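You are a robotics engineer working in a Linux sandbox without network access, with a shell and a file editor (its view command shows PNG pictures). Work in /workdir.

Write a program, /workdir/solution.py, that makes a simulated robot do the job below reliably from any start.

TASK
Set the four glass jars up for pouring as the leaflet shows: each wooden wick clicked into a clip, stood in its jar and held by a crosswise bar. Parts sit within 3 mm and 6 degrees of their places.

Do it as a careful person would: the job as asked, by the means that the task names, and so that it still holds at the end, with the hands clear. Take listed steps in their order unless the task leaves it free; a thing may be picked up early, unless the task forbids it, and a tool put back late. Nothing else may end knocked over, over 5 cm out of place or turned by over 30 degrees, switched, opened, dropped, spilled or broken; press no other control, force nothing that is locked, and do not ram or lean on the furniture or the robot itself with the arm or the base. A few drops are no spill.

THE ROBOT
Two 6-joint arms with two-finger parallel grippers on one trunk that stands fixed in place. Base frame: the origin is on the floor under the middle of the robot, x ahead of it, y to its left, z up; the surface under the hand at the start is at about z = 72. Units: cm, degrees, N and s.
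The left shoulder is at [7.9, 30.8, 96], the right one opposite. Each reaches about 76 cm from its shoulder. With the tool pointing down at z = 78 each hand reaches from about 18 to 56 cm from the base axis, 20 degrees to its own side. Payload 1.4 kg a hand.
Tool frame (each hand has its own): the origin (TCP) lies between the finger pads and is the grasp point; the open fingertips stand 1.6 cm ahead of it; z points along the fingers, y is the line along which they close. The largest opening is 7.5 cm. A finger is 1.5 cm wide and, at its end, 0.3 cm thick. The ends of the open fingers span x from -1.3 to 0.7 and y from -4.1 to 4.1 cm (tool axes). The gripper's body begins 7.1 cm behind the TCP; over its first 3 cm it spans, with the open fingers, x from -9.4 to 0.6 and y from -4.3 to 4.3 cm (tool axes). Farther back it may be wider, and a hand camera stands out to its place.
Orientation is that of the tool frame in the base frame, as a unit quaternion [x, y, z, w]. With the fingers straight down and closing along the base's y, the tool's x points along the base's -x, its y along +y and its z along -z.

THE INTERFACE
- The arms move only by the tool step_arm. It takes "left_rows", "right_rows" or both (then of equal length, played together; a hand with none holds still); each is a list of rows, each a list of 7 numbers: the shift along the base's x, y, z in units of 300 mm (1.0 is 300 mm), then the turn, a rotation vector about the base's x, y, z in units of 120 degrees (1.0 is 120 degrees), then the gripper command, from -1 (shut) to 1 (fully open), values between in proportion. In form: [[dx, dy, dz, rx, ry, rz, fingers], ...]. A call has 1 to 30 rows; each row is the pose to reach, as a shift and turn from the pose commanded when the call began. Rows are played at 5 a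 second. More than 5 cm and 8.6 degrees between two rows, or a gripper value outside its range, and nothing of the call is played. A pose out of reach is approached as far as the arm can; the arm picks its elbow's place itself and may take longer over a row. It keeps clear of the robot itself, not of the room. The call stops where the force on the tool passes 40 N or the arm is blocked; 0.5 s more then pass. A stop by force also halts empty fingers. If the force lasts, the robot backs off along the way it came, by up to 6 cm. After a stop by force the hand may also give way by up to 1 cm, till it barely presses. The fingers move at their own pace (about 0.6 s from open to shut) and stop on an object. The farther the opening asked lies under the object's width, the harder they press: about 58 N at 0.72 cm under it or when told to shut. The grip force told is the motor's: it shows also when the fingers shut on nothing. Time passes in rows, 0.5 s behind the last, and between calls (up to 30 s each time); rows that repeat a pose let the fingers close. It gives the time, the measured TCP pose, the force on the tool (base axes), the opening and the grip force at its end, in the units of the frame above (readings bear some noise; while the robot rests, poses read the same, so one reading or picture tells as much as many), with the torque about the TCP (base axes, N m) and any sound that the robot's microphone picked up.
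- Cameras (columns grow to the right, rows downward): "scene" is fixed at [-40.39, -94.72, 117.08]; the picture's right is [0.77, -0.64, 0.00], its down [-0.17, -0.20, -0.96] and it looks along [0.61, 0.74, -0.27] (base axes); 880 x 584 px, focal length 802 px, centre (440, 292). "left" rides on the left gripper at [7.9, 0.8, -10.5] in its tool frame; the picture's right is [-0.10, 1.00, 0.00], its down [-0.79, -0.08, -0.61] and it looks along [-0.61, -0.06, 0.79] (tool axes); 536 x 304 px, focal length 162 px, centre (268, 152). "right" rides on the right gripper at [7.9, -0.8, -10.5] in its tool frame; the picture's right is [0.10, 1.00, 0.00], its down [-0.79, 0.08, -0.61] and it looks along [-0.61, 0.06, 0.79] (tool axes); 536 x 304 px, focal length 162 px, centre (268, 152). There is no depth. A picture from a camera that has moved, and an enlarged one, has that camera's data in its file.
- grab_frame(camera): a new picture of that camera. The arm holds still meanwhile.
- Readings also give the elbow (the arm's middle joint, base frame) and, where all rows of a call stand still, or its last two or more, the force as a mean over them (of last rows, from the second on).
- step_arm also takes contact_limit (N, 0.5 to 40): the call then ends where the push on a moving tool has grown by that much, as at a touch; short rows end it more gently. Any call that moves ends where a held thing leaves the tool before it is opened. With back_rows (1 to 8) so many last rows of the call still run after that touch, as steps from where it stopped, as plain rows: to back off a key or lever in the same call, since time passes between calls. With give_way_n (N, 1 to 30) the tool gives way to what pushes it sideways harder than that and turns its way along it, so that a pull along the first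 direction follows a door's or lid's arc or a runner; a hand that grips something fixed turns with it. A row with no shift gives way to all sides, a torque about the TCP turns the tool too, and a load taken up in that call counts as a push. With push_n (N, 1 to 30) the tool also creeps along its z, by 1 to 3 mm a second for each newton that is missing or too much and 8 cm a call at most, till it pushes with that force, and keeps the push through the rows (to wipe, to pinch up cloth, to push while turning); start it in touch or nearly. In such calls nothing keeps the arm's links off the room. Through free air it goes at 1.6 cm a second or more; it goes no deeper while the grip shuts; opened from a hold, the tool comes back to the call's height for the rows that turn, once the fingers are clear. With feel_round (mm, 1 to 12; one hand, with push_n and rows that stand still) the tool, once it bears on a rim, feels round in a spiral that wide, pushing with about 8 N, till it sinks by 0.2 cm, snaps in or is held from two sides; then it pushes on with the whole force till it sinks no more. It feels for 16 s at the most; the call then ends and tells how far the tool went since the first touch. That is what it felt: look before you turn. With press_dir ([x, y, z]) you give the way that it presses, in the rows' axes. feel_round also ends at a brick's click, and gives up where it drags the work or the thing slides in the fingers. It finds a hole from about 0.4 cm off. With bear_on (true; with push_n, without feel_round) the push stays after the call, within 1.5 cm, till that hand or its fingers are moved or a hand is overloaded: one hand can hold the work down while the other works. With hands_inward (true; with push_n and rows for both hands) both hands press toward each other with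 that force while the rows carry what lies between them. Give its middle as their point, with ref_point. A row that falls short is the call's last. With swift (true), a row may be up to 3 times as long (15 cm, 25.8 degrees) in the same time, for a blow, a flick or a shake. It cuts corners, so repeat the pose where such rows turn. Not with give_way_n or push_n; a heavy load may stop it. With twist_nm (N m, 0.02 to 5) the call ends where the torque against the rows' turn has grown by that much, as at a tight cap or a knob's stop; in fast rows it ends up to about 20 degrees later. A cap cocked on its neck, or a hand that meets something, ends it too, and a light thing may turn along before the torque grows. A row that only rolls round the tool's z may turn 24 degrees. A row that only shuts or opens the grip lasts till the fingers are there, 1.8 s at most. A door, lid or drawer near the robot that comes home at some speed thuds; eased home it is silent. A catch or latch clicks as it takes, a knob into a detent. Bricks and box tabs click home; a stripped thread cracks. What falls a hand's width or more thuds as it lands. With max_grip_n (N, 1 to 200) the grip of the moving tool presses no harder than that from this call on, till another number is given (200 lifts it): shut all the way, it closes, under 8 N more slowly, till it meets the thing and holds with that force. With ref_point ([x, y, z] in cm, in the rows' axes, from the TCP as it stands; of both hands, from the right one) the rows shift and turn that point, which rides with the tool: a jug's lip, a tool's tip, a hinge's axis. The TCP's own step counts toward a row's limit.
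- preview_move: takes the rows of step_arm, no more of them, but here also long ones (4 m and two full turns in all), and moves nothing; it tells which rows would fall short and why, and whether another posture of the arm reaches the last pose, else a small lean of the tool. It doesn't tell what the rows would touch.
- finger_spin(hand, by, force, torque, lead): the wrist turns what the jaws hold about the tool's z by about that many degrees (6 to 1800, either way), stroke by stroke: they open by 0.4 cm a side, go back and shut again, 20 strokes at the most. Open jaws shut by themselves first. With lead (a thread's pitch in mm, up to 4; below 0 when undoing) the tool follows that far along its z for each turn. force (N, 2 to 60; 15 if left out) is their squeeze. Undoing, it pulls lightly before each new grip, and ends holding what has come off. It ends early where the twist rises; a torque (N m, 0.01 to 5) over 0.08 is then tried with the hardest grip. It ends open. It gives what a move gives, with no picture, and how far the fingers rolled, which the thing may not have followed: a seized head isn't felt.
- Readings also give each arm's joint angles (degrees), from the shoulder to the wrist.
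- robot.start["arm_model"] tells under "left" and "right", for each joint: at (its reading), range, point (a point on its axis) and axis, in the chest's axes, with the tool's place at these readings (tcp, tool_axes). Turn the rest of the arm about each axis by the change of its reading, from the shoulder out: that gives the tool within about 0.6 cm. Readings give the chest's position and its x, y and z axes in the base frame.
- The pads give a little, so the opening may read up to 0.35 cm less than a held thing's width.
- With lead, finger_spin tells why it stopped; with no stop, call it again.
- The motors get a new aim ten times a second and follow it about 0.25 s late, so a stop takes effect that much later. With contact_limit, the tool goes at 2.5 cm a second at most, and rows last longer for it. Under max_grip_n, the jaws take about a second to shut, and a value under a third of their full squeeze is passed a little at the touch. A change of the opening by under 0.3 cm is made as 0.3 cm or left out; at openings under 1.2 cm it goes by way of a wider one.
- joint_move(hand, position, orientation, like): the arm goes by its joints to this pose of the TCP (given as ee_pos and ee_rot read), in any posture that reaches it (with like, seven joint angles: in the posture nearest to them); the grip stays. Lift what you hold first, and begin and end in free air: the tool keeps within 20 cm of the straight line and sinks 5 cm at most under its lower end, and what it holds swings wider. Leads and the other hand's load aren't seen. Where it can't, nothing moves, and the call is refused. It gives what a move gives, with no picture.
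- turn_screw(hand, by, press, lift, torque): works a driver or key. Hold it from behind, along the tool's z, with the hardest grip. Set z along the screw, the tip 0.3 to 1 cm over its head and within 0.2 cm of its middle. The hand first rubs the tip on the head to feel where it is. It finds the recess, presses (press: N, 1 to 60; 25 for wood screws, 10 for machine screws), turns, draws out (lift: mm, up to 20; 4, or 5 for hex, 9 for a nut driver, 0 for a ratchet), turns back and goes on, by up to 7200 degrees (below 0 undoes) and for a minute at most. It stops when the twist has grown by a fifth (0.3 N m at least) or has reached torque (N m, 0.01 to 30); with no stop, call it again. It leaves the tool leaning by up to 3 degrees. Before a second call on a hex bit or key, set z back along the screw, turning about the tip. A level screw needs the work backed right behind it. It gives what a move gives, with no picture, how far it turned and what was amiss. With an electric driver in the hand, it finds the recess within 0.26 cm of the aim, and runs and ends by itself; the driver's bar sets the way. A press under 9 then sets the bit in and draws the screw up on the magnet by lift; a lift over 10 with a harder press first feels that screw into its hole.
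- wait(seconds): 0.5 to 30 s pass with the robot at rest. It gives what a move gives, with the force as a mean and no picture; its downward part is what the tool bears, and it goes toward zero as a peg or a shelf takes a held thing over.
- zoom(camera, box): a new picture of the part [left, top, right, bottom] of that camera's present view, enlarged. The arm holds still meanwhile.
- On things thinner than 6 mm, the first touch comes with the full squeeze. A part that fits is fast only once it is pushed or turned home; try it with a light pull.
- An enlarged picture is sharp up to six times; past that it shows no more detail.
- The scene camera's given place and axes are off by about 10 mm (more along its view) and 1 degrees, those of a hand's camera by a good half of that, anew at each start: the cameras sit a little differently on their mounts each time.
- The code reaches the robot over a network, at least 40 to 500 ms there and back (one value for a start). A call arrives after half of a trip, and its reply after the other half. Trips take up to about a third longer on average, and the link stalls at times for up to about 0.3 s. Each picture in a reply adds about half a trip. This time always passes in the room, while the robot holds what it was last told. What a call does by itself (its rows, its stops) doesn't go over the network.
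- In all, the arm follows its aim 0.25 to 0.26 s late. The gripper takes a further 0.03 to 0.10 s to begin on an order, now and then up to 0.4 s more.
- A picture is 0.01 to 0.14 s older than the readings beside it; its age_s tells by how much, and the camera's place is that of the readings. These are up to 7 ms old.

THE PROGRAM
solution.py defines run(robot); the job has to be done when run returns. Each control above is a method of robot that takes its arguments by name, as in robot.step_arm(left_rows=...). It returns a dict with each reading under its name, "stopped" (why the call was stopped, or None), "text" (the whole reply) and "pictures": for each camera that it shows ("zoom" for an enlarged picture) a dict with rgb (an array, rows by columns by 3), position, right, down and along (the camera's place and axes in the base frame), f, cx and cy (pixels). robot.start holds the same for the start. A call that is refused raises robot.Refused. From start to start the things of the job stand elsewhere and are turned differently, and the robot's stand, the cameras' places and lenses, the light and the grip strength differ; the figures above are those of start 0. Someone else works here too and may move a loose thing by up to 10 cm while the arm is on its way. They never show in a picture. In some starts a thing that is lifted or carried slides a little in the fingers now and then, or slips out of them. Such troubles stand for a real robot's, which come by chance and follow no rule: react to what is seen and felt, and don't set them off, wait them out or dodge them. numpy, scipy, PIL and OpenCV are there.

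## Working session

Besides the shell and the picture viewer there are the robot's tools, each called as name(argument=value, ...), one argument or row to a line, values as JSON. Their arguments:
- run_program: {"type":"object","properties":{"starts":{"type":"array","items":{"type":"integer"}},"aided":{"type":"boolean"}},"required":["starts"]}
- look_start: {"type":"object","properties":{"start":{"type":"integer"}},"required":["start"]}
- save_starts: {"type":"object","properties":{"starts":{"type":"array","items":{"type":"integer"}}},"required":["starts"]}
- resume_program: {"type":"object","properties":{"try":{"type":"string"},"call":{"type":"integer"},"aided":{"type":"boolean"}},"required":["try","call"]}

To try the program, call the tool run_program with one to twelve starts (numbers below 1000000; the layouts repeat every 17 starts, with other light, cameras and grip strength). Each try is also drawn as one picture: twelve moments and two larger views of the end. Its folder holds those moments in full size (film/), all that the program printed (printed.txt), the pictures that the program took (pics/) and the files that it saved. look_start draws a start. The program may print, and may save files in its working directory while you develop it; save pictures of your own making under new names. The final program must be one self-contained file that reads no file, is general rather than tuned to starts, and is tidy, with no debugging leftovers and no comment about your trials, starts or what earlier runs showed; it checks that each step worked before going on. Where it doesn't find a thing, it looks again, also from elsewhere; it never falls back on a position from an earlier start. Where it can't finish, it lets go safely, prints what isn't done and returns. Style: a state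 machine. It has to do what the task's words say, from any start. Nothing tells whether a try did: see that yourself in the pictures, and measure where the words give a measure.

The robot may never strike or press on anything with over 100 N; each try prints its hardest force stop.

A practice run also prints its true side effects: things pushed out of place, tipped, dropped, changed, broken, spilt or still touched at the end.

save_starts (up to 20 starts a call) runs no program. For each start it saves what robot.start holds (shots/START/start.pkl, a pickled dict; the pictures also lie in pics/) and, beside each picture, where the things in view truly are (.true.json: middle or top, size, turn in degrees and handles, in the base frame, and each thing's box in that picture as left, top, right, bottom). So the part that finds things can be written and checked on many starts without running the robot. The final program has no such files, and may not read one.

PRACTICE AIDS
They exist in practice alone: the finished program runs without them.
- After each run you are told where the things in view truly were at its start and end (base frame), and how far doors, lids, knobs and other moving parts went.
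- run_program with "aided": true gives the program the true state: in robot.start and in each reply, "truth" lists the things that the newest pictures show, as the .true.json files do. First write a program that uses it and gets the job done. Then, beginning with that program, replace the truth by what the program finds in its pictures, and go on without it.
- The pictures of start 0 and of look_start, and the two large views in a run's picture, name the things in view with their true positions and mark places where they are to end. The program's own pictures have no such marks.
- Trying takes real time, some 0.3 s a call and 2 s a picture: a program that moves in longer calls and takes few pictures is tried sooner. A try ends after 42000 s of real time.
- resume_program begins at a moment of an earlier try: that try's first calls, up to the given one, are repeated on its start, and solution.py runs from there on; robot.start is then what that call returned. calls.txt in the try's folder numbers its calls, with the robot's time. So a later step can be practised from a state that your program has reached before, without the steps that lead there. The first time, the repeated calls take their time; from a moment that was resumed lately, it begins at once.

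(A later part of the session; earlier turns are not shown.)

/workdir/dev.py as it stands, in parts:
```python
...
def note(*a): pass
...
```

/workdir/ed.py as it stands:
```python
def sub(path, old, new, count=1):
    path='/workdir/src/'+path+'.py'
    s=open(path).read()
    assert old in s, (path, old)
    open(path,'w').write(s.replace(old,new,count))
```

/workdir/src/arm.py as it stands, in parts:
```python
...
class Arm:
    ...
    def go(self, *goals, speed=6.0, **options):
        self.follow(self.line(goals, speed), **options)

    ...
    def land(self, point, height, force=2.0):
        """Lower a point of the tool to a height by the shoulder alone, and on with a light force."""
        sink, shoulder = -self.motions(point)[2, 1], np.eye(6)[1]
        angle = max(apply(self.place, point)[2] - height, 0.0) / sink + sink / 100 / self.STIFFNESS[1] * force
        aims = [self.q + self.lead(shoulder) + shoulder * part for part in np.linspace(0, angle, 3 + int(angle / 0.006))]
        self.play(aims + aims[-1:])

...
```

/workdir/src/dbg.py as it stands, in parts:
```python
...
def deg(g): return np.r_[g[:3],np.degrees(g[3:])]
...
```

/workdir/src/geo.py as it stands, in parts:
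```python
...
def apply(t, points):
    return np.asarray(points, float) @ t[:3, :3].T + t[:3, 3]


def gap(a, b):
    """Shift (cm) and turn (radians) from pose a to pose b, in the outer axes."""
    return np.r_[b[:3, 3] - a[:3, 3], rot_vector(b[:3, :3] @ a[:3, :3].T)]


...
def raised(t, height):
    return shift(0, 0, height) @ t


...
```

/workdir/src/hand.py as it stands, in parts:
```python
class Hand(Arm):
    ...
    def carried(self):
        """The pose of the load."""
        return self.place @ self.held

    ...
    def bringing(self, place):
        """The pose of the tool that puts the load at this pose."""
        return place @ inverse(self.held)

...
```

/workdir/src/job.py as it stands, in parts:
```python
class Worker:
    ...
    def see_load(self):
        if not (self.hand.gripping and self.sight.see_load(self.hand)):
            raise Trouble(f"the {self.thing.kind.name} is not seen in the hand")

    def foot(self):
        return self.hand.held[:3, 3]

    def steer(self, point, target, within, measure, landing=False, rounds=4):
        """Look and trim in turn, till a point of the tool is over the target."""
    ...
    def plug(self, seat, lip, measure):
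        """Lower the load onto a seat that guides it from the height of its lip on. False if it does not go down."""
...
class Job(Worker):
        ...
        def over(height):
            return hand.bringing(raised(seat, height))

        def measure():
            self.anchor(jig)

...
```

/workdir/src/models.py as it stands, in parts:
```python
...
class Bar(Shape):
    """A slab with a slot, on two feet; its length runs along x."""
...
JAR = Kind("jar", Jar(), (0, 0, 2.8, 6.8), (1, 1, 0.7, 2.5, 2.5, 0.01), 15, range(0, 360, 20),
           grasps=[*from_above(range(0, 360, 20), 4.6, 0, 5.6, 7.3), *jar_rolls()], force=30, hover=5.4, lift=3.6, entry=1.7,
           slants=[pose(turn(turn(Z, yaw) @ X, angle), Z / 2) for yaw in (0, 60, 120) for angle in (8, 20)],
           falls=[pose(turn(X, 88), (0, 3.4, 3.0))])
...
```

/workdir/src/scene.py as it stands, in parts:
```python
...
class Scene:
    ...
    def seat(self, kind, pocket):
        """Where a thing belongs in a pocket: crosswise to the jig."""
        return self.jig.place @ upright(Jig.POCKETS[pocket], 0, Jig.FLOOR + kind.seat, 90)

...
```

```bash
cd /workdir && cat src/t_lie.py src/dbg.py; cat src/scene.py
```

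```text
def run(robot):
    start = dict(robot.start)
    if 'arm_model' not in start:
        start['arm_model'] = {'left': {'at': [-22.23, 24.95, 0.0, 82.1, 72.03, 90.83, -21.27], 'range': [[-148.0, 173.0], [-88.0, 118.0], [0.0, 0.0], [2.0, 175.0], [-88.0, 88.0], [2.0, 178.0], [-118.0, 118.0]], 'point': [[6.0, 30.0, -4.09], [7.85, 30.75, 0.0], [7.85, 30.75, 0.0], [18.16, 34.97, 23.94], [41.47, 44.49, 22.49], [45.24, 46.04, 15.16], [41.61, 44.61, 11.56]], 'axis': [[0.0, 0.0, -1.0], [-0.3783, 0.9257, 0.0], [0.0, 0.0, 0.0], [-0.3783, 0.9257, 0.0], [-0.3783, 0.9257, 0.0], [0.9255, 0.3783, 0.0162], [-0.0095, -0.0195, 0.9998]], 'slides': [False, False, False, False, False, False, False], 'tcp': [37.34, 44.79, -1.58], 'tool_axes': [[-0.9998, -0.0168, -0.0098], [-0.017, 0.9997, 0.0194], [0.0095, 0.0195, -0.9998]]}, 'right': {'at': [-8.16, 19.38, 0.0, 90.35, 70.09, 89.47, -9.14], 'range': [[-148.0, 173.0], [-88.0, 118.0], [0.0, 0.0], [2.0, 175.0], [-88.0, 88.0], [2.0, 178.0], [-118.0, 118.0]], 'point': [[6.0, -30.0, -4.09], [7.98, -30.28, 0.0], [7.98, -30.28, 0.0], [16.65, -31.52, 24.9], [41.48, -35.08, 22.29], [45.42, -35.65, 14.9], [41.52, -35.06, 11.36]], 'axis': [[0.0, 0.0, 1.0], [0.1419, 0.9899, 0.0], [0.0, 0.0, 0.0], [0.1419, 0.9899, 0.0], [0.1419, 0.9899, 0.0], [-0.9899, 0.1419, -0.0032], [0.0045, 0.0087, -1.0]], 'slides': [False, False, False, False, False, False, False], 'tcp': [37.18, -35.02, -1.76], 'tool_axes': [[-0.9998, -0.0172, -0.0047], [-0.0173, 0.9998, 0.0087], [0.0045, 0.0087, -1.0]]}}
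    start['pictures'] = {s: robot.grab_frame(camera=s)['pictures'][s] for s in ('left', 'right')}
    robot = Spy(robot); robot.start = start
    j = Job(robot); j.STEPS = j.STEPS[:4]
    for h in j.hands:
        h.adrift = True
        h.go(raised(h.place, 8), opening=7.5)
    jars = [Thing(JAR, shift(0, 200, 0), k, True) for k in (3, 2, 1)]
    j.scene.things += jars
    j.sight.scan, scan = (lambda *a: None), j.sight.scan
    j.explore(); j.sight.scan = scan
    for t in jars: t.place = j.scene.seat(JAR, t.pocket)
    j.explore = j.choose; j.reviewed = True
    j.run()

import pickle
np.set_printoptions(precision=2,suppress=True,linewidth=200)
class DBG:
    n=0; calls=0; robot=None; f=None; clock=0
def deg(g): return np.r_[g[:3],np.degrees(g[3:])]
def pz(t): return np.r_[t[:3,3],np.degrees(np.cross(Z,t[:3,2])[:2]),heading(t)]
def note(*a):
    if DBG.f is None: DBG.f=open('dbg.txt','w')
    print('[%d c%d]'%(DBG.n,DBG.calls),*[round(float(x),2) if isinstance(x,(float,np.floating)) else x for x in a],file=DBG.f,flush=True)
def pack(view): return dict(rgb=view.rgb,eye=view.eye,f=view.f,centre=view.centre,hidden=view.hidden,told=view.told)
def show(name,view,*items,keep=True):
    DBG.n+=1; im=view.rgb[:,:,::-1].copy()
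    for (shape,place),col in zip(items,[(0,255,0),(255,255,0),(0,255,255),(255,0,255)]*9):
        for u in traces(view,shape,place)[1]: cv2.circle(im,tuple(int(round(x*16)) for x in u),8,col,-1,cv2.LINE_AA,4)
    cv2.putText(im,'%d %s'%(DBG.n,name),(4,298),0,0.5,(0,255,255),1)
    cv2.imwrite('d%03d.jpg'%DBG.n,im,[1,90])
    if keep:
        d=pack(view); d['rgb']=cv2.imencode('.png',view.rgb)[1]; d['hidden']=cv2.imencode('.png',view.hidden)[1]
        with open('views.pkl','ab') as f: pickle.dump((DBG.n,name,d,[(type(s).__name__,p) for s,p in items]),f)
class Spy:
    def __init__(s,robot): s.r=robot; s.start=robot.start; s.Refused=robot.Refused; s.calls=0; s.truth=robot.start.get('truth')
    def __getattr__(s,name):
        def call(**k):
            o=getattr(s.r,name)(**k); s.calls+=1; DBG.clock=o.get('clock',DBG.clock); DBG.calls=s.calls
            if o.get('truth'): s.truth=o['truth']
            odd=[l[:200] for l in o['text'].split('\n') if l.strip() and not l.startswith(('clock','left_','right_','chest','left joints','right joints'))]
            if o['stopped'] or (odd and name not in ('zoom','grab_frame')) or [l for l in odd if 'sound' in l or 'hear' in l]: note('REPLY',name,o['stopped'],odd,[k for k in o if not k.startswith(('clock','left_','right_','chest','text','stopped','pictures','truth'))])
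            return o
        return call


@dataclass(eq=False)
class Thing:
    kind: Kind
    place: np.ndarray
    pocket: int = None                          # the pocket at which it has been put
    done: bool = False                          # it was seen to sit there as it should
    tried: list = field(default_factory=list)   # the grasps with which something went wrong

    @property
    def corners(self):
        return apply(self.place, self.kind.shape.corners)

    @property
    def middle(self):
        return apply(self.place, self.kind.bulk[3] / 2 * Z)

    @property
    def fallen(self):
        return tilt(self.place) > 45

    def hover(self, grasp):
        """The pose of the tool from which it comes down to a grasp."""
        way = Z if self.fallen else self.place[:3, 2]
        return pose(None, way * self.kind.hover) @ self.place @ grasp.tool


def distances(points, place, bulk):
    """How far points lie from a box with rounded upright edges."""
    length, width, rounding, height = bulk
    local = apply(inverse(place), points)
    beside = np.linalg.norm(np.maximum(np.abs(local[..., :2]) - (length, width), 0), axis=-1) - rounding
    return np.hypot(np.maximum(beside, 0), np.maximum(np.abs(local[..., 2] - height / 2) - height / 2, 0))


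def hull_points(kind):
    """Points all round a thing, in its own frame."""
    length, width, rounding, height = kind.bulk
    ring = circle(0, 0, 0, 1, 12)[0]
    ring = ring * rounding + np.clip(ring * 1.5, -1, 1) * (length, width, 0)
    return np.vstack([ring + z * Z for z in np.linspace(0, height, 2 + int(height / 2.5))])


class Scene:
    """What is known of the things on the table."""
    TRUNK = shift(0, 0, 60), (17.8, 60, 0, 27.5)

    def __init__(self):
        self.kit, self.jig = None, None
        self.things, self.lost = [], []
        self.stands = []    # where jars stood on the tray
        self.blocked = []   # spots at which nothing could be set down
        self.voids = []     # points at which a close look did not bear a thing out

    def missing(self, kind):
        """How many things of a kind are not known to lie anywhere."""
        if kind is STALK:
            return min(self.missing(WICK), self.missing(CLIP))
        return 4 - sum(thing.kind is kind or thing.kind is STALK and kind in (WICK, CLIP) for thing in self.things)

    def enter(self, kind, place):
        """A thing is seen at this pose. Gives it as it is known, or None if another thing takes up that room."""
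        new = Thing(kind, place)
        for thing in self.things + self.lost:
            if distances(new.middle, thing.place, thing.kind.bulk) < 0.5:
                if thing.kind is kind:
                    new = thing
                    break
                if thing in self.things and (thing.kind is not JAR or thing.pocket is None):
                    return None
        if not new.done:
            new.place, new.pocket = place, self.pocket_at(place[:3, 3])
        if new not in self.things:
            self.things.append(new)
        self.lost = [thing for thing in self.lost if thing is not new]
        return new

    def loose(self, kind):
        return [thing for thing in self.things if thing.kind is kind and not thing.done]

    def at_pocket(self, kind, pocket):
        return next((thing for thing in self.things if thing.kind is kind and thing.pocket == pocket), None)

    def inserts(self, pocket):
        """The wick and the bar that have been put at a pocket."""
        return [thing for thing in self.things if thing.pocket == pocket and thing.kind in (STALK, BAR)]

    def seated(self, kind, pocket):
        return any(thing.kind is kind and thing.pocket == pocket and thing.done for thing in self.things)

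    def ready_clips(self):
        return [clip for clip in self.loose(CLIP) if tilt(clip.place) < 4 and len(clip.tried) < 2]

    def racked(self, thing):
        return thing.kind is WICK and distances(apply(thing.place, Z), self.kit.place, KIT.bulk) == 0

    def seat(self, kind, pocket):
        """Where a thing belongs in a pocket: crosswise to the jig."""
        return self.jig.place @ upright(Jig.POCKETS[pocket], 0, Jig.FLOOR + kind.seat, 90)

    def pocket_at(self, point):
        """The pocket that a point lies over, or None."""
        return next((k for k in range(4) if apart(self.seat(JAR, k), pose(None, point)) < Jar.RADIUS), None)

    def floor(self, kind, point):
        """The height at which a thing stands at a point."""
        pocket = self.pocket_at(point)
        if pocket is not None:
            return self.seat(STALK if kind is CLIP else kind, pocket)[2, 3]
        return TABLE + Jig.TOP if self.beside_jig(point) == 0 else self.ground(point)

    def homes(self, kind):
        """The places off the table where a thing that is missed may yet stand."""
        if kind is WICK:
            return [self.kit.place @ shift(0, y, MAT) for y in Kit.SLOTS]
        return [self.seat(kind, k) for k in range(4) if kind is not CLIP and not self.at_pocket(kind, k)]

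    def inset(self, points):
        """How far inside the mat's rim points lie."""
        x, y, _ = apply(inverse(self.kit.place), points).T
        return np.minimum(np.minimum(x - Kit.NEAR, Kit.FAR - x), Kit.SIDE - np.abs(y))

    def ground(self, points):
        return TABLE + MAT * (self.inset(points) > 0)

    def beside_jig(self, point):
        """How far a point lies beside the jig."""
        return float(distances(np.r_[point[:2], TABLE], self.jig.place, JIG.bulk))

    def toward_tray(self, points):
        """How far points lie inside the tray's end of the table."""
        return apply(inverse(self.kit.place), points)[..., 1] - 48

    def bases(self, point):
        """The jig and the mat, the nearer one first."""
        return (self.kit, self.jig) if -self.inset(point) < self.beside_jig(point) else (self.jig, self.kit)

    def move_base(self, base, place):
        """The jig or the mat has been moved, with all that stands on it."""
        change = place @ inverse(base.place)
        for thing in self.things:
            if thing.pocket is not None if base is self.jig else self.inset(thing.middle) > 0:
                thing.place = change @ thing.place
        base.place = place

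    def clearance(self, points, skip=()):
        """How near points come to what stands on the table, to the leaflet behind the rack or to the robot's trunk."""
        boxes = [(thing.place, thing.kind.bulk) for thing in self.things + [self.kit, self.jig] if thing not in skip]
        boxes += [(self.kit.place @ pose(turn(Y, 15), (6, 9, 0)), (2, 24, 0, 34)), self.TRUNK]
        return min(distances(points, place, bulk).min() for place, bulk in boxes)


class Planner:
    """Weighs the ways to take and to put a thing: which hand, turned how, leaning how far."""
    RELAY = 3.0

    def __init__(self, scene, hands):
        self.scene, self.hands = scene, hands

    def effort(self, hand, place, opening, rise, skip):
        """The cost of working at this pose of the tool and coming down to it by rise."""
        points = apply(place, hand_points(opening))
        if hand.stretch(place) > 54 or np.min(points[:, 2] - self.scene.ground(points)) < 0:
            return math.inf
        room = min(self.scene.clearance(points + z * Z, skip) for z in (0, rise / 2, rise))
        if room < 0.15:
            return math.inf
        blind = max(Scene.TRUNK[1][0] - (place @ hand.mount)[0, 3], 0)
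        cost = hand.strain(raised(place, rise)) + 2 * max(1.2 - room, 0) ** 2 + 0.3 * blind
        return cost if math.isinf(cost) else (cost + hand.strain(place)) / 2

    def grasps(self, hand, thing):
        """(cost, grasp) for each way to take a thing."""
        kind, options = thing.kind, []
        for grasp in kind.grasps:
            place = thing.place @ grasp.tool
            limit = 50 if kind is JAR and not thing.fallen else 125
            if thing.fallen == grasp.makeshift and place[2, 2] < -0.5 and hand.aside(place) < limit:
                options.append((grasp.cost + self.effort(hand, place, grasp.opening, kind.hover, [thing]), grasp))
        return sorted((option for option in options if option[0] < math.inf), key=lambda option: option[0])

    @staticmethod
    def releases(kind, grasp, target):
        """The poses in which a thing can be let go so that it takes up the same room."""
        return [target @ pose(turn(Z, yaw)) @ grasp.release for yaw in ((0, 180) if grasp.lays else kind.turns)]

    def putting(self, hand, kind, grasp, target, rise, skip):
        """(cost, target as turned) for the best way to put a thing there."""
        options = [(math.inf, target)]
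        for place in self.releases(kind, grasp, target):
            aside = hand.aside(place @ grasp.tool)
            if aside < (70 if kind is JAR and not grasp.makeshift else 125):
                effort = self.effort(hand, place @ grasp.tool, grasp.width + 1, rise, skip)
                options.append((effort + (aside / 200) ** 2, place))
        return min(options, key=lambda option: option[0])

    def seating(self, hand, thing, grasp, pocket):
        """(cost, seat as turned) for putting a thing in its place at a pocket."""
        kind = STALK if thing.kind is WICK else thing.kind
        if kind is CLIP or grasp.makeshift:
            return math.inf, None
        skip = [thing] + [other for other in self.scene.things if other.pocket == pocket]
        return self.putting(hand, kind, grasp, self.scene.seat(kind, pocket), kind.approach, skip)

    def clicking(self, hand, wick, grasp, clips):
        """(cost, pose of the clip as turned, clip) for the best clip to click a wick into."""
        options = [(math.inf, None, None)]
        for clip in clips:
            cost, place = self.putting(hand, WICK, grasp, clip.place, 3.0, [wick, clip])
            cost += len(clip.tried) + hand.aside(place @ grasp.tool) / 120 + apart(place, self.scene.jig.place) / 20
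            options.append((cost, place, clip))
        return min(options, key=lambda option: option[0])

    @lru_cache(maxsize=None)
    def righting(self, hand, kind, grasp):
        """The cost of setting a fallen thing up again by this grasp, where there is room."""
        places = [upright(36, 0.45 * hand.shoulder[1], TABLE + MAT, yaw) for yaw in self.yaws(kind, grasp)]
        skip = self.scene.things + [self.scene.kit, self.scene.jig]
        return min(self.putting(hand, kind, grasp, place, 2.5, skip)[0] for place in places) + 2 * self.RELAY * grasp.lays

    def fetching(self, things, pocket):
        """(cost, hand, thing, grasp) for the best way to get one of the things on its way to a pocket."""
        choice = (math.inf, None, None, None)
        for thing in things:
            extra = len(thing.tried) + apart(thing.place, self.scene.seat(JAR, pocket)) / 25
            for hand in self.hands:
                for cost, grasp in self.grasps(hand, thing):
                    cost += extra + 2 * thing.tried.count(grasp)
                    if cost < choice[0] and thing.fallen:
                        cost += self.righting(hand, thing.kind, grasp)
                    elif cost < choice[0] and thing.kind is WICK:
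                        cost += self.clicking(hand, thing, grasp, self.scene.ready_clips())[0]
                    if cost < choice[0]:
                        cost += min(self.seating(hand, thing, grasp, pocket)[0], self.RELAY)
                    if cost < choice[0]:
                        choice = (cost, hand, thing, grasp)
        return choice

    @staticmethod
    def yaws(kind, grasp):
        """The ways in which a spot may be turned."""
        return (0,) if kind is JAR and not grasp.lays else range(0, 180, 30)

    def spots(self, thing, grasp):
        """(cost, pose) of free and level places for a thing: on the mat, on the table to its left, or on the tray."""
        scene, kind, least = self.scene, thing.kind, 1.1 if thing.kind in (BAR, JAR) else 0.9
        outline = np.unique((apply(grasp.rest, [*hull_points(kind), np.zeros(3)]) * (1, 1, 0)).round(2), axis=0)
        places = [(2.0 * grasp.makeshift, place) for place in scene.stands if kind is JAR and not grasp.lays]
        for x, y in np.mgrid[Kit.NEAR:-4:1.5, -8:47:1.5].reshape(2, -1).T:
            for local in (upright(x, y, 0, yaw) for yaw in self.yaws(kind, grasp)):
                points = apply(scene.kit.place @ local, outline)
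                inset, front = scene.inset(points), apply(local, outline)[:, 0].min()
                on_mat = inset.min() > (1.8 if kind is CLIP else 0.5)
                on_table = inset.max() < -0.9 and front > Kit.NEAR - 1.5 and scene.toward_tray(points).max() < 0
                if on_mat or on_table and kind is not CLIP:
                    places.append((0.3 * on_table, raised(scene.kit.place @ local, MAT * on_mat)))
        for cost, place in places:
            room = scene.clearance(apply(place, outline), [thing])
            if room > least and all(apart(place, other) > 2.5 for other in scene.blocked):
                yield cost + 0.5 * max(least + 1.6 - room, 0), place

    def onward(self, hand, thing, pocket):
        """The cost of a hand's next step with a thing that has been set down."""
        if thing.kind is CLIP:
            return min(self.clicking(hand, None, grasp, [thing])[0] + grasp.cost for grasp in WICK.grasps[1:5])
        options = self.grasps(hand, thing)
        if thing.fallen:
            return min([cost + self.righting(hand, thing.kind, grasp) for cost, grasp in options] + [50])
        return min([cost + min(self.seating(hand, thing, grasp, pocket)[0], 8) for cost, grasp in options[:3]] + [50])

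    def relaying(self, hand, thing, grasp, pocket):
        """(cost, pose) for the best place to set a thing down so that its next step is easy."""
        kind = thing.kind
        goal = self.scene.kit.place if kind is CLIP else self.scene.seat(JAR, pocket)
        nearest = min(self.hands, key=lambda other: np.linalg.norm(goal[:3, 3] - other.shoulder))
        other = next(other for other in self.hands if other is not hand)
        taker = hand if grasp.lays else nearest if kind is CLIP or grasp.makeshift else other
        takes = [grasp.rest @ way.tool for way in (WICK if kind is CLIP else kind).grasps
                 if way.makeshift == grasp.lays and not way.lays and way.cost < 0.3]

        def guess(spot):
            put = min(hand.stretch(place @ grasp.tool) for place in self.releases(kind, grasp, spot[1]))
            take = min(taker.stretch(spot[1] @ take) for take in takes if take[2, 2] < 0)
            return spot[0] + (max(put - 47, 0) ** 2 + max(take - 47, 0) ** 2) / 10

        choice = (math.inf, None)
        for rank, (cost, spot) in enumerate(sorted(self.spots(thing, grasp), key=guess)):
            if rank > 15 and choice[0] < self.RELAY or rank > 150 and choice[0] < 50:
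                break
            effort, place = self.putting(hand, kind, grasp, spot, 2.5, [thing])
            if cost + effort < choice[0]:
                cost += effort + self.onward(taker, Thing(kind, spot @ grasp.rest), pocket)
                choice = min(choice, (cost, place), key=lambda option: option[0])
        return choice
```

```bash
cd /workdir && cat ed.py && python3 - <<'E'
from ed import sub
sub('job','''    def plug(self, seat, lip, measure):
        """Lower the load onto a seat that guides it from the height of its lip on. False if it does not go down."""
        hand = self.hand
        self.steer(self.foot, lambda: apply(seat, (lip - 0.1) * Z), 0.07, measure, True)
        hand.land(self.foot(), seat[2, 3] + lip - 0.4, 1.0)
        note('entered', deg(gap(seat, hand.carried)))  #D
        if hand.carried[2, 3] > seat[2, 3] + 0.2:
            hand.go(hand.bringing(raised(seat, -0.22)), speed=2.5, free=False)
        measure()
        self.see_load()
        note('seated', deg(gap(seat, hand.carried)), hand.force)  #D
        return hand.carried[2, 3] < seat[2, 3] + 0.4
''','''    def plug(self, seat, measure):
        """Lower the jar into its pocket, which guides it once its base is in. False if it does not go down."""
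        hand = self.hand
        self.steer(self.foot, lambda: apply(seat, (JAR.entry - 0.1) * Z), 0.07, measure, True)
        hand.land(self.foot(), seat[2, 3] + JAR.entry - 0.4, 1.0)
        note('entered', deg(gap(seat, hand.carried)))  #D
        hand.go(hand.bringing(raised(seat, -0.22)), speed=2.5, free=False)
        measure()
        self.see_load()
        note('seated', deg(gap(seat, hand.carried)), hand.force)  #D
        return hand.carried[2, 3] < seat[2, 3] + 0.4

    def cap(self, seat, measure):
        """Lower the bar till its feet are past the rim, from where it slides home. False if it does not go down."""
        hand = self.hand
        self.steer(self.foot, lambda: apply(seat, 0.42 * Z), 0.07, measure, True)
        hand.land(self.foot(), seat[2, 3] + 0.35, 0.3)
        note('entered', deg(gap(seat, hand.carried)))  #D
        measure()
        note('seated', deg(gap(seat, hand.carried)), hand.force)  #D
        return hand.carried[2, 3] < seat[2, 3] + Bar.SLAB + 0.1
''')
sub('job','down = self.plug(seat, kind.entry, measure)','down = self.plug(seat, measure)')
sub('job','''            hand.go(over(1.0), speed=3, free=False)
            down = self.plug(seat, Bar.SLAB, measure)''','''            hand.go(over(0.9), speed=3, free=False)
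            down = self.cap(seat, measure)''')
E
grep -n "^JAR\|^BAR\|^STALK\|^WICK\|^CLIP\|^JIG\|^KIT" -A3 src/models.py; grep -n "class Kind" -A22 src/models.py; for s in 52 56 53; do grep -n "chosen . \w* bar" runs/033_start$s/dbg.txt | head -1; done
```

```text
def sub(path, old, new, count=1):
    path='/workdir/src/'+path+'.py'
    s=open(path).read()
    assert old in s, (path, old)
    open(path,'w').write(s.replace(old,new,count))
279:JAR = Kind("jar", Jar(), (0, 0, 2.8, 6.8), (1, 1, 0.7, 2.5, 2.5, 0.01), 15, range(0, 360, 20),
280-           grasps=[*from_above(range(0, 360, 20), 4.6, 0, 5.6, 7.3), *jar_rolls()], force=30, hover=5.4, lift=3.6, entry=1.7,
281-           slants=[pose(turn(turn(Z, yaw) @ X, angle), Z / 2) for yaw in (0, 60, 120) for angle in (8, 20)],
282-           falls=[pose(turn(X, 88), (0, 3.4, 3.0))])
283:WICK = Kind("wick", Wick(), (0.65, 0, 0.5, 9.5), (0.3, 0.3, 0.2, 2, 2, 3), 10,
284-            grasps=from_above((0, 180), 8.9, 0, 0.1, 2.4), hover=3.8)
285:CLIP = Kind("clip", Clip(), (1.1, 0.9, 0, 1.3), (1, 1, 0.4, 5, 5, 5), 15,
286-            grasps=from_above((0, 180), 1.3, 0.9, 0.8, 2.6) + from_above((90, 270), 1.3, 0.9, 1.5, 3.2),
287-            force=20, hover=3.0, slants=[pose(turn(axis, 25)) for axis in (X, Y)])
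288:STALK = Kind("clipped wick", Stalk(), (0.65, 0.3, 0.5, 9.6), (1, 1, 0.3, 2, 2, 4), 15,
289-             grasps=from_above((0, 180), 9.0, 0, 0.1, 2.4), hover=3.8, seat=Jar.BED, entry=Jar.HEIGHT - 0.5,
290-             slants=[pose(turn(unit(axis), angle), 0.3 * Z) for axis in (X, Y, X + Y, X - Y) for angle in (13, 21, 29)])
291:BAR = Kind("bar", Bar(), (3.8, 1.1, 0, 1.6), (1, 1, 0.5, 5, 5, 4), 6,
292-           grasps=[*from_above((0, 180), 1.25, 0.9, 2.2, 3.7), *from_above((0, 180), 1.7, 0.9, 2.2, 3.4, 1.0), *bar_rolls()],
293-           force=30, hover=4.6, seat=Jar.HEIGHT - Bar.SLAB, entry=3.45,
294-           slants=[pose(turn(X, 22)), pose(turn(Y, 7))], falls=[pose(turn(X, 90), (0, 0.8, 1.1)), pose(turn(X, 180), (0, 0, Bar.TOP))])
295:JIG = Kind("jig", Jig(), (17.2, 5, 0, Jig.TOP), (2, 2, 1.5, 3, 3, 3))
296:KIT = Kind("mat", Kit(), (1.62, 10.82, 0, Kit.TOP), (2, 2, 1.5, 3, 3, 3))
256:class Kind:
257-    """How one sort of thing is seen and handled. Lengths in cm, in the thing's own frame."""
258-    name: str
259-    shape: Shape
260-    bulk: tuple                 # half length, half width, rounding and height
261-    spread: tuple               # how far a pose that was seen before may be off
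262-    step: float = 360           # how finely its turn is searched
263-    turns: tuple = (0, 180)     # turns about its z that leave it the same
264-    grasps: list = ()
265-    force: float = 200.0
266-    hover: float = 0.0          # how far over the grip the fingers are clear of it
267-    lift: float = 2.5           # how far it is raised over what it stood on
268-    seat: float = 0.0           # height of its place over a pocket's floor
269-    entry: float = 0.0          # how far over that place it first meets something
270-    slants: list = field(default_factory=list)  # poses over the ground when it leans on an edge
271-    falls: list = field(default_factory=list)   # poses over the ground when it has fallen over
272-
273-    @property
274-    def approach(self):
275-        """From how far over its place at a pocket it is lowered."""
276-        return self.entry + self.lift - 1
277-
278-
773:[260 c528] chosen 0 left bar 1.75 [ 40.76 -14.35  72.37  -5.49  -2.17 105.31] lean 20.0
823:[274 c547] chosen 0 left bar 1.52 [39.69  3.68 72.8   0.06 -0.04  0.41] lean 20.0
814:[269 c539] chosen 0 right bar 4.88 [ 38.76 -20.6   72.8   -0.01   0.03  -0.61] lean 12.0
```

```bash
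cd /workdir && cat src/geo.py src/view.py src/shape.py
```

```text
import math
from collections import Counter
from contextlib import suppress
from dataclasses import dataclass, field, replace
from functools import lru_cache

import cv2
import numpy as np
from scipy import linalg, ndimage
from scipy.spatial import ConvexHull
from scipy.spatial.transform import Rotation

X, Y, Z = np.eye(3)


def unit(v):
    v = np.asarray(v, float)
    return v / max(np.linalg.norm(v), 1e-12)


def rot(vector):
    """Rotation matrix of a rotation vector (radians)."""
    return cv2.Rodrigues(np.asarray(vector, float))[0]


def rot_vector(matrix):
    return Rotation.from_matrix(matrix).as_rotvec()


def turn(axis, degrees):
    return rot(np.asarray(axis, float) * math.radians(degrees))


def pose(rotation=None, place=(0, 0, 0)):
    result = np.eye(4)
    if rotation is not None:
        result[:3, :3] = rotation
    result[:3, 3] = place
    return result


def shift(x, y, z):
    return pose(None, (x, y, z))


def inverse(t):
    return pose(t[:3, :3].T, -t[:3, :3].T @ t[:3, 3])


def apply(t, points):
    return np.asarray(points, float) @ t[:3, :3].T + t[:3, 3]


def gap(a, b):
    """Shift (cm) and turn (radians) from pose a to pose b, in the outer axes."""
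    return np.r_[b[:3, 3] - a[:3, 3], rot_vector(b[:3, :3] @ a[:3, :3].T)]


def moved(t, step):
    return pose(rot(step[3:]) @ t[:3, :3], t[:3, 3] + step[:3])


def raised(t, height):
    return shift(0, 0, height) @ t


def tilt(t):
    """How far a pose's z axis leans from the vertical, in degrees."""
    return math.degrees(math.acos(np.clip(t[2, 2], -1, 1)))


def upright(x, y, z, yaw):
    return pose(turn(Z, yaw), (x, y, z))


def apart(a, b):
    """The level distance between two poses."""
    return float(np.linalg.norm(a[:2, 3] - b[:2, 3]))


def heading(t):
    return math.degrees(math.atan2(t[1, 0], t[0, 0]))


def between(a, b):
    """The pose on the floor that lies midway between two points and heads from the first to the second."""
    return upright(*(a + b)[:2] / 2, 0, math.degrees(math.atan2(b[1] - a[1], b[0] - a[0])))


def wrap(angle, period=360.0):
    return (angle + period / 2) % period - period / 2


DOWN = np.diag([-1.0, 1.0, -1.0])


def tool_axes(yaw=0.0, lean=0.0):
    """Fingers down, leaning outward by lean about their closing line, then turned by yaw."""
    return turn(Z, yaw) @ turn(Y, -lean) @ DOWN


class Chain:
    """Kinematics of one arm, in the base frame; angles in radians."""
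    USED = [0, 1, 3, 4, 5, 6]
    REST = np.radians([0, 45, 80, 50, 90, 0])

    def __init__(self, start, side):
        model = start["arm_model"][side]
        chest = pose(np.array(start["chest axes"], float).T, start["chest position"])
        self.home = np.radians(model["at"])[self.USED]
        self.limits = np.radians(model["range"])[self.USED]
        self.points = apply(chest, np.array(model["point"])[self.USED])
        self.axes = np.array([unit(chest[:3, :3] @ model["axis"][i]) for i in self.USED])
        axes = Rotation.from_matrix(np.array(model["tool_axes"]).T).as_matrix()
        self.tool = chest @ pose(axes, model["tcp"])
        self.tool[:3, :3] = Rotation.from_matrix(self.tool[:3, :3]).as_matrix()

    def state(self, q):
        """Tool pose, Jacobian and the joints' places at the angles q."""
        r, p = np.eye(3), np.zeros(3)
        axes, points = np.empty((6, 3)), np.empty((6, 3))
        for i in range(6):
            axes[i], points[i] = r @ self.axes[i], r @ self.points[i] + p
            r = r @ rot(self.axes[i] * (q[i] - self.home[i]))
            p = points[i] - r @ self.points[i]
        tool = pose(r, p) @ self.tool
        return tool, np.vstack([np.cross(axes, tool[:3, 3] - points).T, axes.T]), points

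    def forward(self, q):
        return self.state(q)[0]

    def solve(self, goal, q):
        """Joint angles near q for the goal pose, and what is left over (cm)."""
        q = np.array(q, float)
        weight = np.array([1, 1, 1, 20, 20, 20.0])
        for _ in range(40):
            tool, jacobian, _ = self.state(q)
            error = gap(tool, goal) * weight
            left = np.linalg.norm(error)
            if left < 1e-4:
                break
            j = jacobian * weight[:, None]
            step = np.linalg.solve(j.T @ j + np.eye(6) * min(left, 4.0), j.T @ error)
            step *= min(1.0, 0.4 / max(np.abs(step).max(), 1e-9))
            q = np.clip(q + step, self.limits[:, 0], self.limits[:, 1])
            if np.abs(step).max() < 1e-5:
                break
        return q, left


class View:
    """A picture with its camera, whose axes are right, down and along."""

    def __init__(self, picture, eye=None):
        self.rgb = np.asarray(picture["rgb"])
        axes = np.array([picture["right"], picture["down"], picture["along"]], float).T
        self.told = pose(Rotation.from_matrix(axes).as_matrix(), picture["position"])
        self.eye = self.told if eye is None else eye
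        self.f, self.centre = picture["f"], np.array([picture["cx"], picture["cy"]], float) - 0.5
        self.size = np.array(self.rgb.shape[1::-1])
        self.tone = np.log(self.rgb.astype(np.float32) + 24)
        self.hidden = np.zeros(self.rgb.shape[:2], np.uint8)
        self.blurs = {}

    def project(self, points):
        local = (np.asarray(points, float) - self.eye[:3, 3]) @ self.eye[:3, :3]
        return local[..., :2] / np.maximum(local[..., 2:], 1e-3) * self.f + self.centre

    def rays(self, pixels):
        flat = (np.asarray(pixels, float) - self.centre) / self.f
        return np.concatenate([flat, np.ones(flat.shape[:-1] + (1,))], -1) @ self.eye[:3, :3].T

    def on_level(self, pixels, height):
        rays = self.rays(pixels)
        return self.eye[:3, 3] + rays * (height - self.eye[2, 3]) / np.minimum(rays[..., 2:], -1e-3)

    def scale(self, point):
        """Pixels per centimetre at a point."""
        return self.f / np.maximum((np.asarray(point) - self.eye[:3, 3]) @ self.eye[:3, 2], 1.0)

    def shows(self, pixels, margin=3):
        inside = np.all((pixels >= margin) & (pixels <= self.size - 1 - margin), -1)
        at = np.clip(pixels, 0, self.size - 1).round().astype(int)
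        return inside & (self.hidden[at[..., 1], at[..., 0]] == 0)

    def hide(self, corners, margin=0.1):
        """Leave out what a convex body covers."""
        corners = corners[(corners - self.eye[:3, 3]) @ self.eye[:3, 2] > 0.5]
        if len(corners) > 2:
            hull = cv2.convexHull(np.clip(self.project(corners), -9999, 9999).round().astype(np.int32))
            cv2.fillConvexPoly(self.hidden, hull, 1)
            cv2.polylines(self.hidden, [hull], True, 1, 1 + 2 * round(margin * float(self.scale(corners.mean(0)))))

    def soft(self, blur):
        if blur not in self.blurs:
            self.blurs[blur] = cv2.GaussianBlur(self.tone, (0, 0), blur)
        return self.blurs[blur]

    def warmth(self, pixels):
        """How much redder than blue the picture is at these pixels."""
        return sample(self.soft(0.8), pixels) @ (1, 0, -1)


def sample(image, pixels):
    """The image's values at an array of pixels."""
    flat = np.asarray(pixels, np.float32).reshape(-1, 2)
    count = len(flat)
    flat = np.concatenate([flat, np.zeros((-count % 512, 2), np.float32)]).reshape(-1, 512, 2)
    values = cv2.remap(image, flat, None, cv2.INTER_LINEAR, borderMode=cv2.BORDER_REPLICATE)
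    return values.reshape((-1,) + image.shape[2:])[:count].reshape(np.shape(pixels)[:-1] + image.shape[2:])


class Shape:
    """Points along the edges of a thing, and the convex blocks that hide them."""

    def __init__(self, step, cell=0.1, middle=(0, 0, 0)):
        self.step, self.cell, self.middle = step, cell, np.array(middle, float)
        self.blocks, self.corners = [], np.zeros((0, 3))
        self.points, self.tangents = np.zeros((0, 3)), np.zeros((0, 3))

    def add(self, points, tangents):
        self.points = np.vstack([self.points, points])
        self.tangents = np.vstack([self.tangents, np.broadcast_to(tangents, np.shape(points))])

    def edge(self, a, b, step=None):
        self.add(*segment(a, b, step or self.step))

    def loop(self, corners, step=None):
        for a, b in zip(corners, np.roll(corners, -1, 0)):
            self.edge(a, b, step)

    def block(self, corners):
        self.blocks.append(np.unique(ConvexHull(corners).equations.round(6), axis=0))
        self.corners = np.vstack([self.corners, corners])

    def clear(self, points, eye):
        """Which points no block hides from the eye."""
        seen = np.ones(len(points), bool)
        way = eye - points
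        way /= np.linalg.norm(way, axis=1, keepdims=True)
        for planes in self.blocks:
            depth = points @ planes[:, :3].T + planes[:, 3] + 0.004
            slope = way @ planes[:, :3].T
            slope = np.where(np.abs(slope) < 1e-9, 1e-9, slope)
            cross = -depth / slope
            enter = np.where(slope < 0, cross, 0).max(1)
            seen &= np.maximum(enter, 0) >= np.where(slope > 0, cross, 1e9).min(1)
        return seen

    def outline(self, eye):
        seen = self.clear(self.points, eye)
        return self.points[seen], self.tangents[seen]


def segment(a, b, step):
    a, b = np.asarray(a, float), np.asarray(b, float)
    count = max(1, round(np.linalg.norm(b - a) / step))
    return a + np.outer((np.arange(count) + 0.5) / count, b - a), np.tile(unit(b - a), (count, 1))


def circle(x, y, z, radius, count):
    angles = (np.arange(count) + 0.5) * 2 * np.pi / count
    c, s = np.cos(angles), np.sin(angles)
    return np.c_[x + radius * c, y + radius * s, np.full(count, z)], np.c_[-s, c, 0 * c]


def rectangle(x0, x1, y0, y1, z):
    return np.array([(x0, y0, z), (x1, y0, z), (x1, y1, z), (x0, y1, z)], float)


def cuboid(x0, x1, y0, y1, z0, z1):
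    return np.vstack([rectangle(x0, x1, y0, y1, z0), rectangle(x0, x1, y0, y1, z1)])


def traces(view, shape, place):
    """The edge points that a view shows of a thing: own points, pixels and normals."""
    points, tangents = shape.outline(apply(inverse(place), view.eye[:3, 3]))
    world = apply(place, points)
    pixels = view.project(world)
    along = view.project(apply(place, points + 0.01 * tangents)) - pixels
    length = np.linalg.norm(along, axis=1)
    keep = view.shows(pixels) & (length > 0.002 * view.scale(world))
    along = along[keep] / length[keep, None]
    return points[keep], pixels[keep], np.c_[-along[:, 1], along[:, 0]]


def edges_near(view, pixels, normals, reach, blur):
    """For each pixel the steps in colour along its normal: offsets and strengths."""
    offsets = np.arange(-math.ceil(reach) - 2, math.ceil(reach) + 2.5, 0.5)
    along = np.c_[normals[:, 1], -normals[:, 0]]
    spots = pixels[:, None] + offsets[None, :, None] * normals[:, None]
    profile = sum(sample(view.soft(blur), spots + k * along[:, None]) for k in (-2, -1, 0, 1, 2)) / 5
    slope = np.linalg.norm(profile[:, 2:] - profile[:, :-2], axis=2) * view.shows(spots[:, 1:-1], 1)
    left, middle, right = slope[:, :-2], slope[:, 1:-1], slope[:, 2:]
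    peak = (middle > left) & (middle >= right) & (left > 0) & (right > 0)
    fine = 0.25 * (left - right) / np.minimum(left - 2 * middle + right, -1e-9)
    strength = np.where(peak, middle * blur, 0)
    order = np.argsort(-strength, 1)[:, :4]
    return np.take_along_axis(offsets[2:-2] + fine * peak, order, 1), np.take_along_axis(strength, order, 1)


@dataclass
class Fit:
    """A thing's pose as fitted to pictures, and the share of its edges that were seen there."""
    place: np.ndarray
    score: float = 0.0
    count = 0  #D


def stiffness(spread, place, pivot):
    """The weights that hold a pose to within spread (3 in cm, 3 in degrees), which is told in the pivot's frame."""
    change = np.eye(6)
    change[:3, 3:] = np.cross(np.eye(3), pivot[:3, 3] - place[:3, 3]).T
    change = np.kron(np.eye(2), pivot[:3, :3].T) @ change
    change /= (np.asarray(spread, float) * np.r_[1, 1, 1, np.radians([1, 1, 1])])[:, None]
    return change.T @ change


def track(views, shape, guess, spread, reaches=(8, 4, 2), start=None, pivot=None):
    """Fit a shape's edges to the views. spread: how far guess may be off."""
    prior = stiffness(spread, guess, guess if pivot is None else pivot)
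    place = guess if start is None else start
    for reach in reaches:
        found = []
        for view in views:
            points, pixels, normals = traces(view, shape, place)
            if len(points):
                offsets, strengths = edges_near(view, pixels, normals, reach, 0.8 if reach < 6 else 1.2)
                found.append((view, points, pixels, normals, offsets, strengths / (strengths + 0.03)))
        if sum(len(f[1]) for f in found) < 8:
            return Fit(place)
        for width in np.geomspace(reach * 0.6, max(reach * 0.25, 0.6), 5):
            matrix, vector, votes = prior.copy(), prior @ gap(place, guess), []
            for view, points, pixels, normals, offsets, strengths in found:
                world = apply(place, points)
                misses = offsets - np.sum((view.project(world) - pixels) * normals, 1)[:, None]
                weights = strengths ** 2 * np.exp(-0.5 * (misses / width) ** 2)
                nearest = weights.argmax(1)[:, None]
                miss, weight = (np.take_along_axis(a, nearest, 1)[:, 0] for a in (misses, weights))
                local = (world - view.eye[:3, 3]) @ view.eye[:3, :3]
                pull = np.c_[normals, -np.sum(normals * local[:, :2], 1) / local[:, 2]] * view.f / local[:, 2:]
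                pull = pull @ view.eye[:3, :3].T
                rows = np.c_[pull, np.cross(world - place[:3, 3], pull)]
                trust = weight / (1.5 + width) ** 2
                matrix += rows.T @ (rows * trust[:, None])
                vector += rows.T @ (trust * miss)
                votes.append(np.max(strengths * np.exp(-0.5 * (misses / 0.9) ** 2), 1))
            place = moved(place, np.linalg.solve(matrix, vector))
    votes, normals = np.concatenate(votes), np.vstack([f[3] for f in found])
    seen, every = normals.T @ (normals * votes[:, None]), normals.T @ normals
    least = linalg.eigh(seen + 2 * votes.mean() * np.eye(2), every + 2 * np.eye(2))[0][0]
    fit = Fit(place, (votes.mean() + least) / 2 * min(1.0, len(votes) / (0.2 * len(shape.points))))
    fit.count, fit.scatter = len(votes), np.linalg.inv(matrix)  #D
    return fit


def balance(directions):
    """Weights that add up to one and give the edges of either way an equal say."""
    spread = directions.T @ directions + 0.02 * len(directions) * np.eye(2) + 1e-9
    weights = np.sum(directions @ np.linalg.inv(spread) * directions, 1)
    return weights / max(weights.sum(), 1e-9)


def edge_field(view, xs, ys, height, cell):
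    """The directions (as doubled angles) of the picture's edges on a level grid."""
    grid = np.stack(np.broadcast_arrays(xs[None, :], ys[:, None], height), -1)
    pixels = view.project(grid)
    blur = float(np.clip(round(0.5 * cell * float(view.scale(grid.mean((0, 1)))), 1), 0.6, 4))
    flat = sample(view.soft(blur), pixels)
    gx, gy = (cv2.Sobel(flat, cv2.CV_32F, *order) / 8 for order in ((1, 0), (0, 1)))
    power = np.sum(gx * gx + gy * gy, 2)
    ways = np.dstack([np.sum(gx * gx - gy * gy, 2), np.sum(2 * gx * gy, 2)]) / (power + 0.04 ** 2)[..., None]
    return cv2.GaussianBlur((ways * view.shows(pixels, 2)[..., None]).astype(np.float32), (0, 0), 0.7)


def sweep(view, shape, guess, half, yaws, cell, count):
    """Places within half of guess, turned by yaws, where the picture's edges match the shape's.

    The shape is cut into level slices, and each is matched on its own plane.
    """
    eye, middle = view.eye[:3, 3], apply(guess, shape.middle)
    places = [pose(turn(Z, yaw) @ guess[:3, :3], guess[:3, 3]) for yaw in yaws]
    outlines = [shape.outline(apply(inverse(place), eye)) for place in places]
    points = np.vstack([apply(place, outline[0]) for place, outline in zip(places, outlines)])
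    tangents = np.vstack([outline[1] @ place[:3, :3].T for place, outline in zip(places, outlines)])
    owners = np.repeat(np.arange(len(places)), [len(outline[0]) for outline in outlines])
    weights = np.concatenate([balance(tangents[owners == k, :2]) for k in range(len(places))])
    weights = 0.8 * weights + 0.2 / np.bincount(owners)[owners]
    span = np.ceil(np.broadcast_to(half, 2) / cell).astype(int)
    thickness = 2.5 * max(eye[2] - middle[2], 5) / span.max()
    slices = ((points[:, 2].max() - points[:, 2]) / thickness).astype(int)
    scores = np.zeros((len(places), 2 * span[1] + 1, 2 * span[0] + 1), np.float32)
    for part in (slices == index for index in np.unique(slices)):
        height = points[part, 2].mean()
        a, b = (eye[:2] + e[:, :2] * (height - eye[2]) / np.minimum(e[:, 2:], -2)
                for e in (points[part] - eye, points[part] + 0.01 * tangents[part] - eye))
        angles = 2 * np.arctan2(*(b - a).T[::-1])
        cells = np.round((a - middle[:2]) / cell).astype(int)
        low, high = cells.min(0), cells.max(0)
        kernels = np.zeros((len(places), *(high - low + 1)[::-1], 2), np.float32)
        np.add.at(kernels, (owners[part], *(cells - low).T[::-1]), -np.c_[np.cos(angles), np.sin(angles)] * weights[part, None])
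        xs, ys = (middle[i] + cell * np.arange(low[i] - span[i], high[i] + span[i] + 1) for i in (0, 1))
        edges = edge_field(view, xs, ys, height, cell)
        scores += np.array([cv2.matchTemplate(edges, kernel, cv2.TM_CCORR) for kernel in kernels])
    peaks = np.argwhere(scores == ndimage.maximum_filter(scores, (3, 5, 5)))
    peaks = peaks[np.argsort(-scores[tuple(peaks.T)])[:count]]
    return [Fit(shift((i - span[0]) * cell, (j - span[1]) * cell, 0) @ places[k], scores[k, j, i]) for k, j, i in peaks]


def candidates(view, shape, guess, spread, half, yaws=(0,), count=4, cell=None):
    """Fits of a shape within half of guess."""
    scale = float(view.scale(apply(guess, shape.middle)))
    cell = cell or max(shape.cell, 1.2 / scale)
    reach = float(np.clip(2.5 * cell * scale, 5, 12))
    return [track([view], shape, rough.place, spread, (reach, 0.5 * reach + 1, 3, 2))
            for rough in sweep(view, shape, guess, half, yaws, cell, count)]


def best(fits):
    return max(fits, key=lambda fit: fit.score)


def polish(view, shape, fit, guess, spread):
    """A middling fit may have caught the wrong edges: try again from nearer, from farther and from beside it."""
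    if not 0.3 < fit.score < 0.7:
        return fit
    middle = apply(fit.place, shape.middle)
    axes = turn(Z, math.degrees(gap(guess, fit.place)[5])) @ guess[:3, :3]
    place, ray = pose(axes, middle - axes @ shape.middle), middle - view.eye[:3, 3]
    steps = [ray * share for share in (-0.06, -0.03, 0.03, 0.06)]
    steps += [axes @ way * length for way, length in ((X, -0.5), (X, 0.5), (X, -0.2), (X, 0.2), (Y, -0.25), (Y, 0.25))]
    other = best([track([view], shape, pose(None, step) @ place, spread, (7, 4, 2)) for step in steps])
    return other if other.score > fit.score + 0.03 else fit


def locate(view, shape, guess, spread, half=0.0, yaws=(0,), count=4):
    """The best fit of a shape at guess or within half of it."""
    fits = [track([view], shape, guess, spread, (10, 6, 3, 2))]
    fits += candidates(view, shape, guess, spread, half, yaws, count) if half else []
    return polish(view, shape, best(fits), guess, spread)
```

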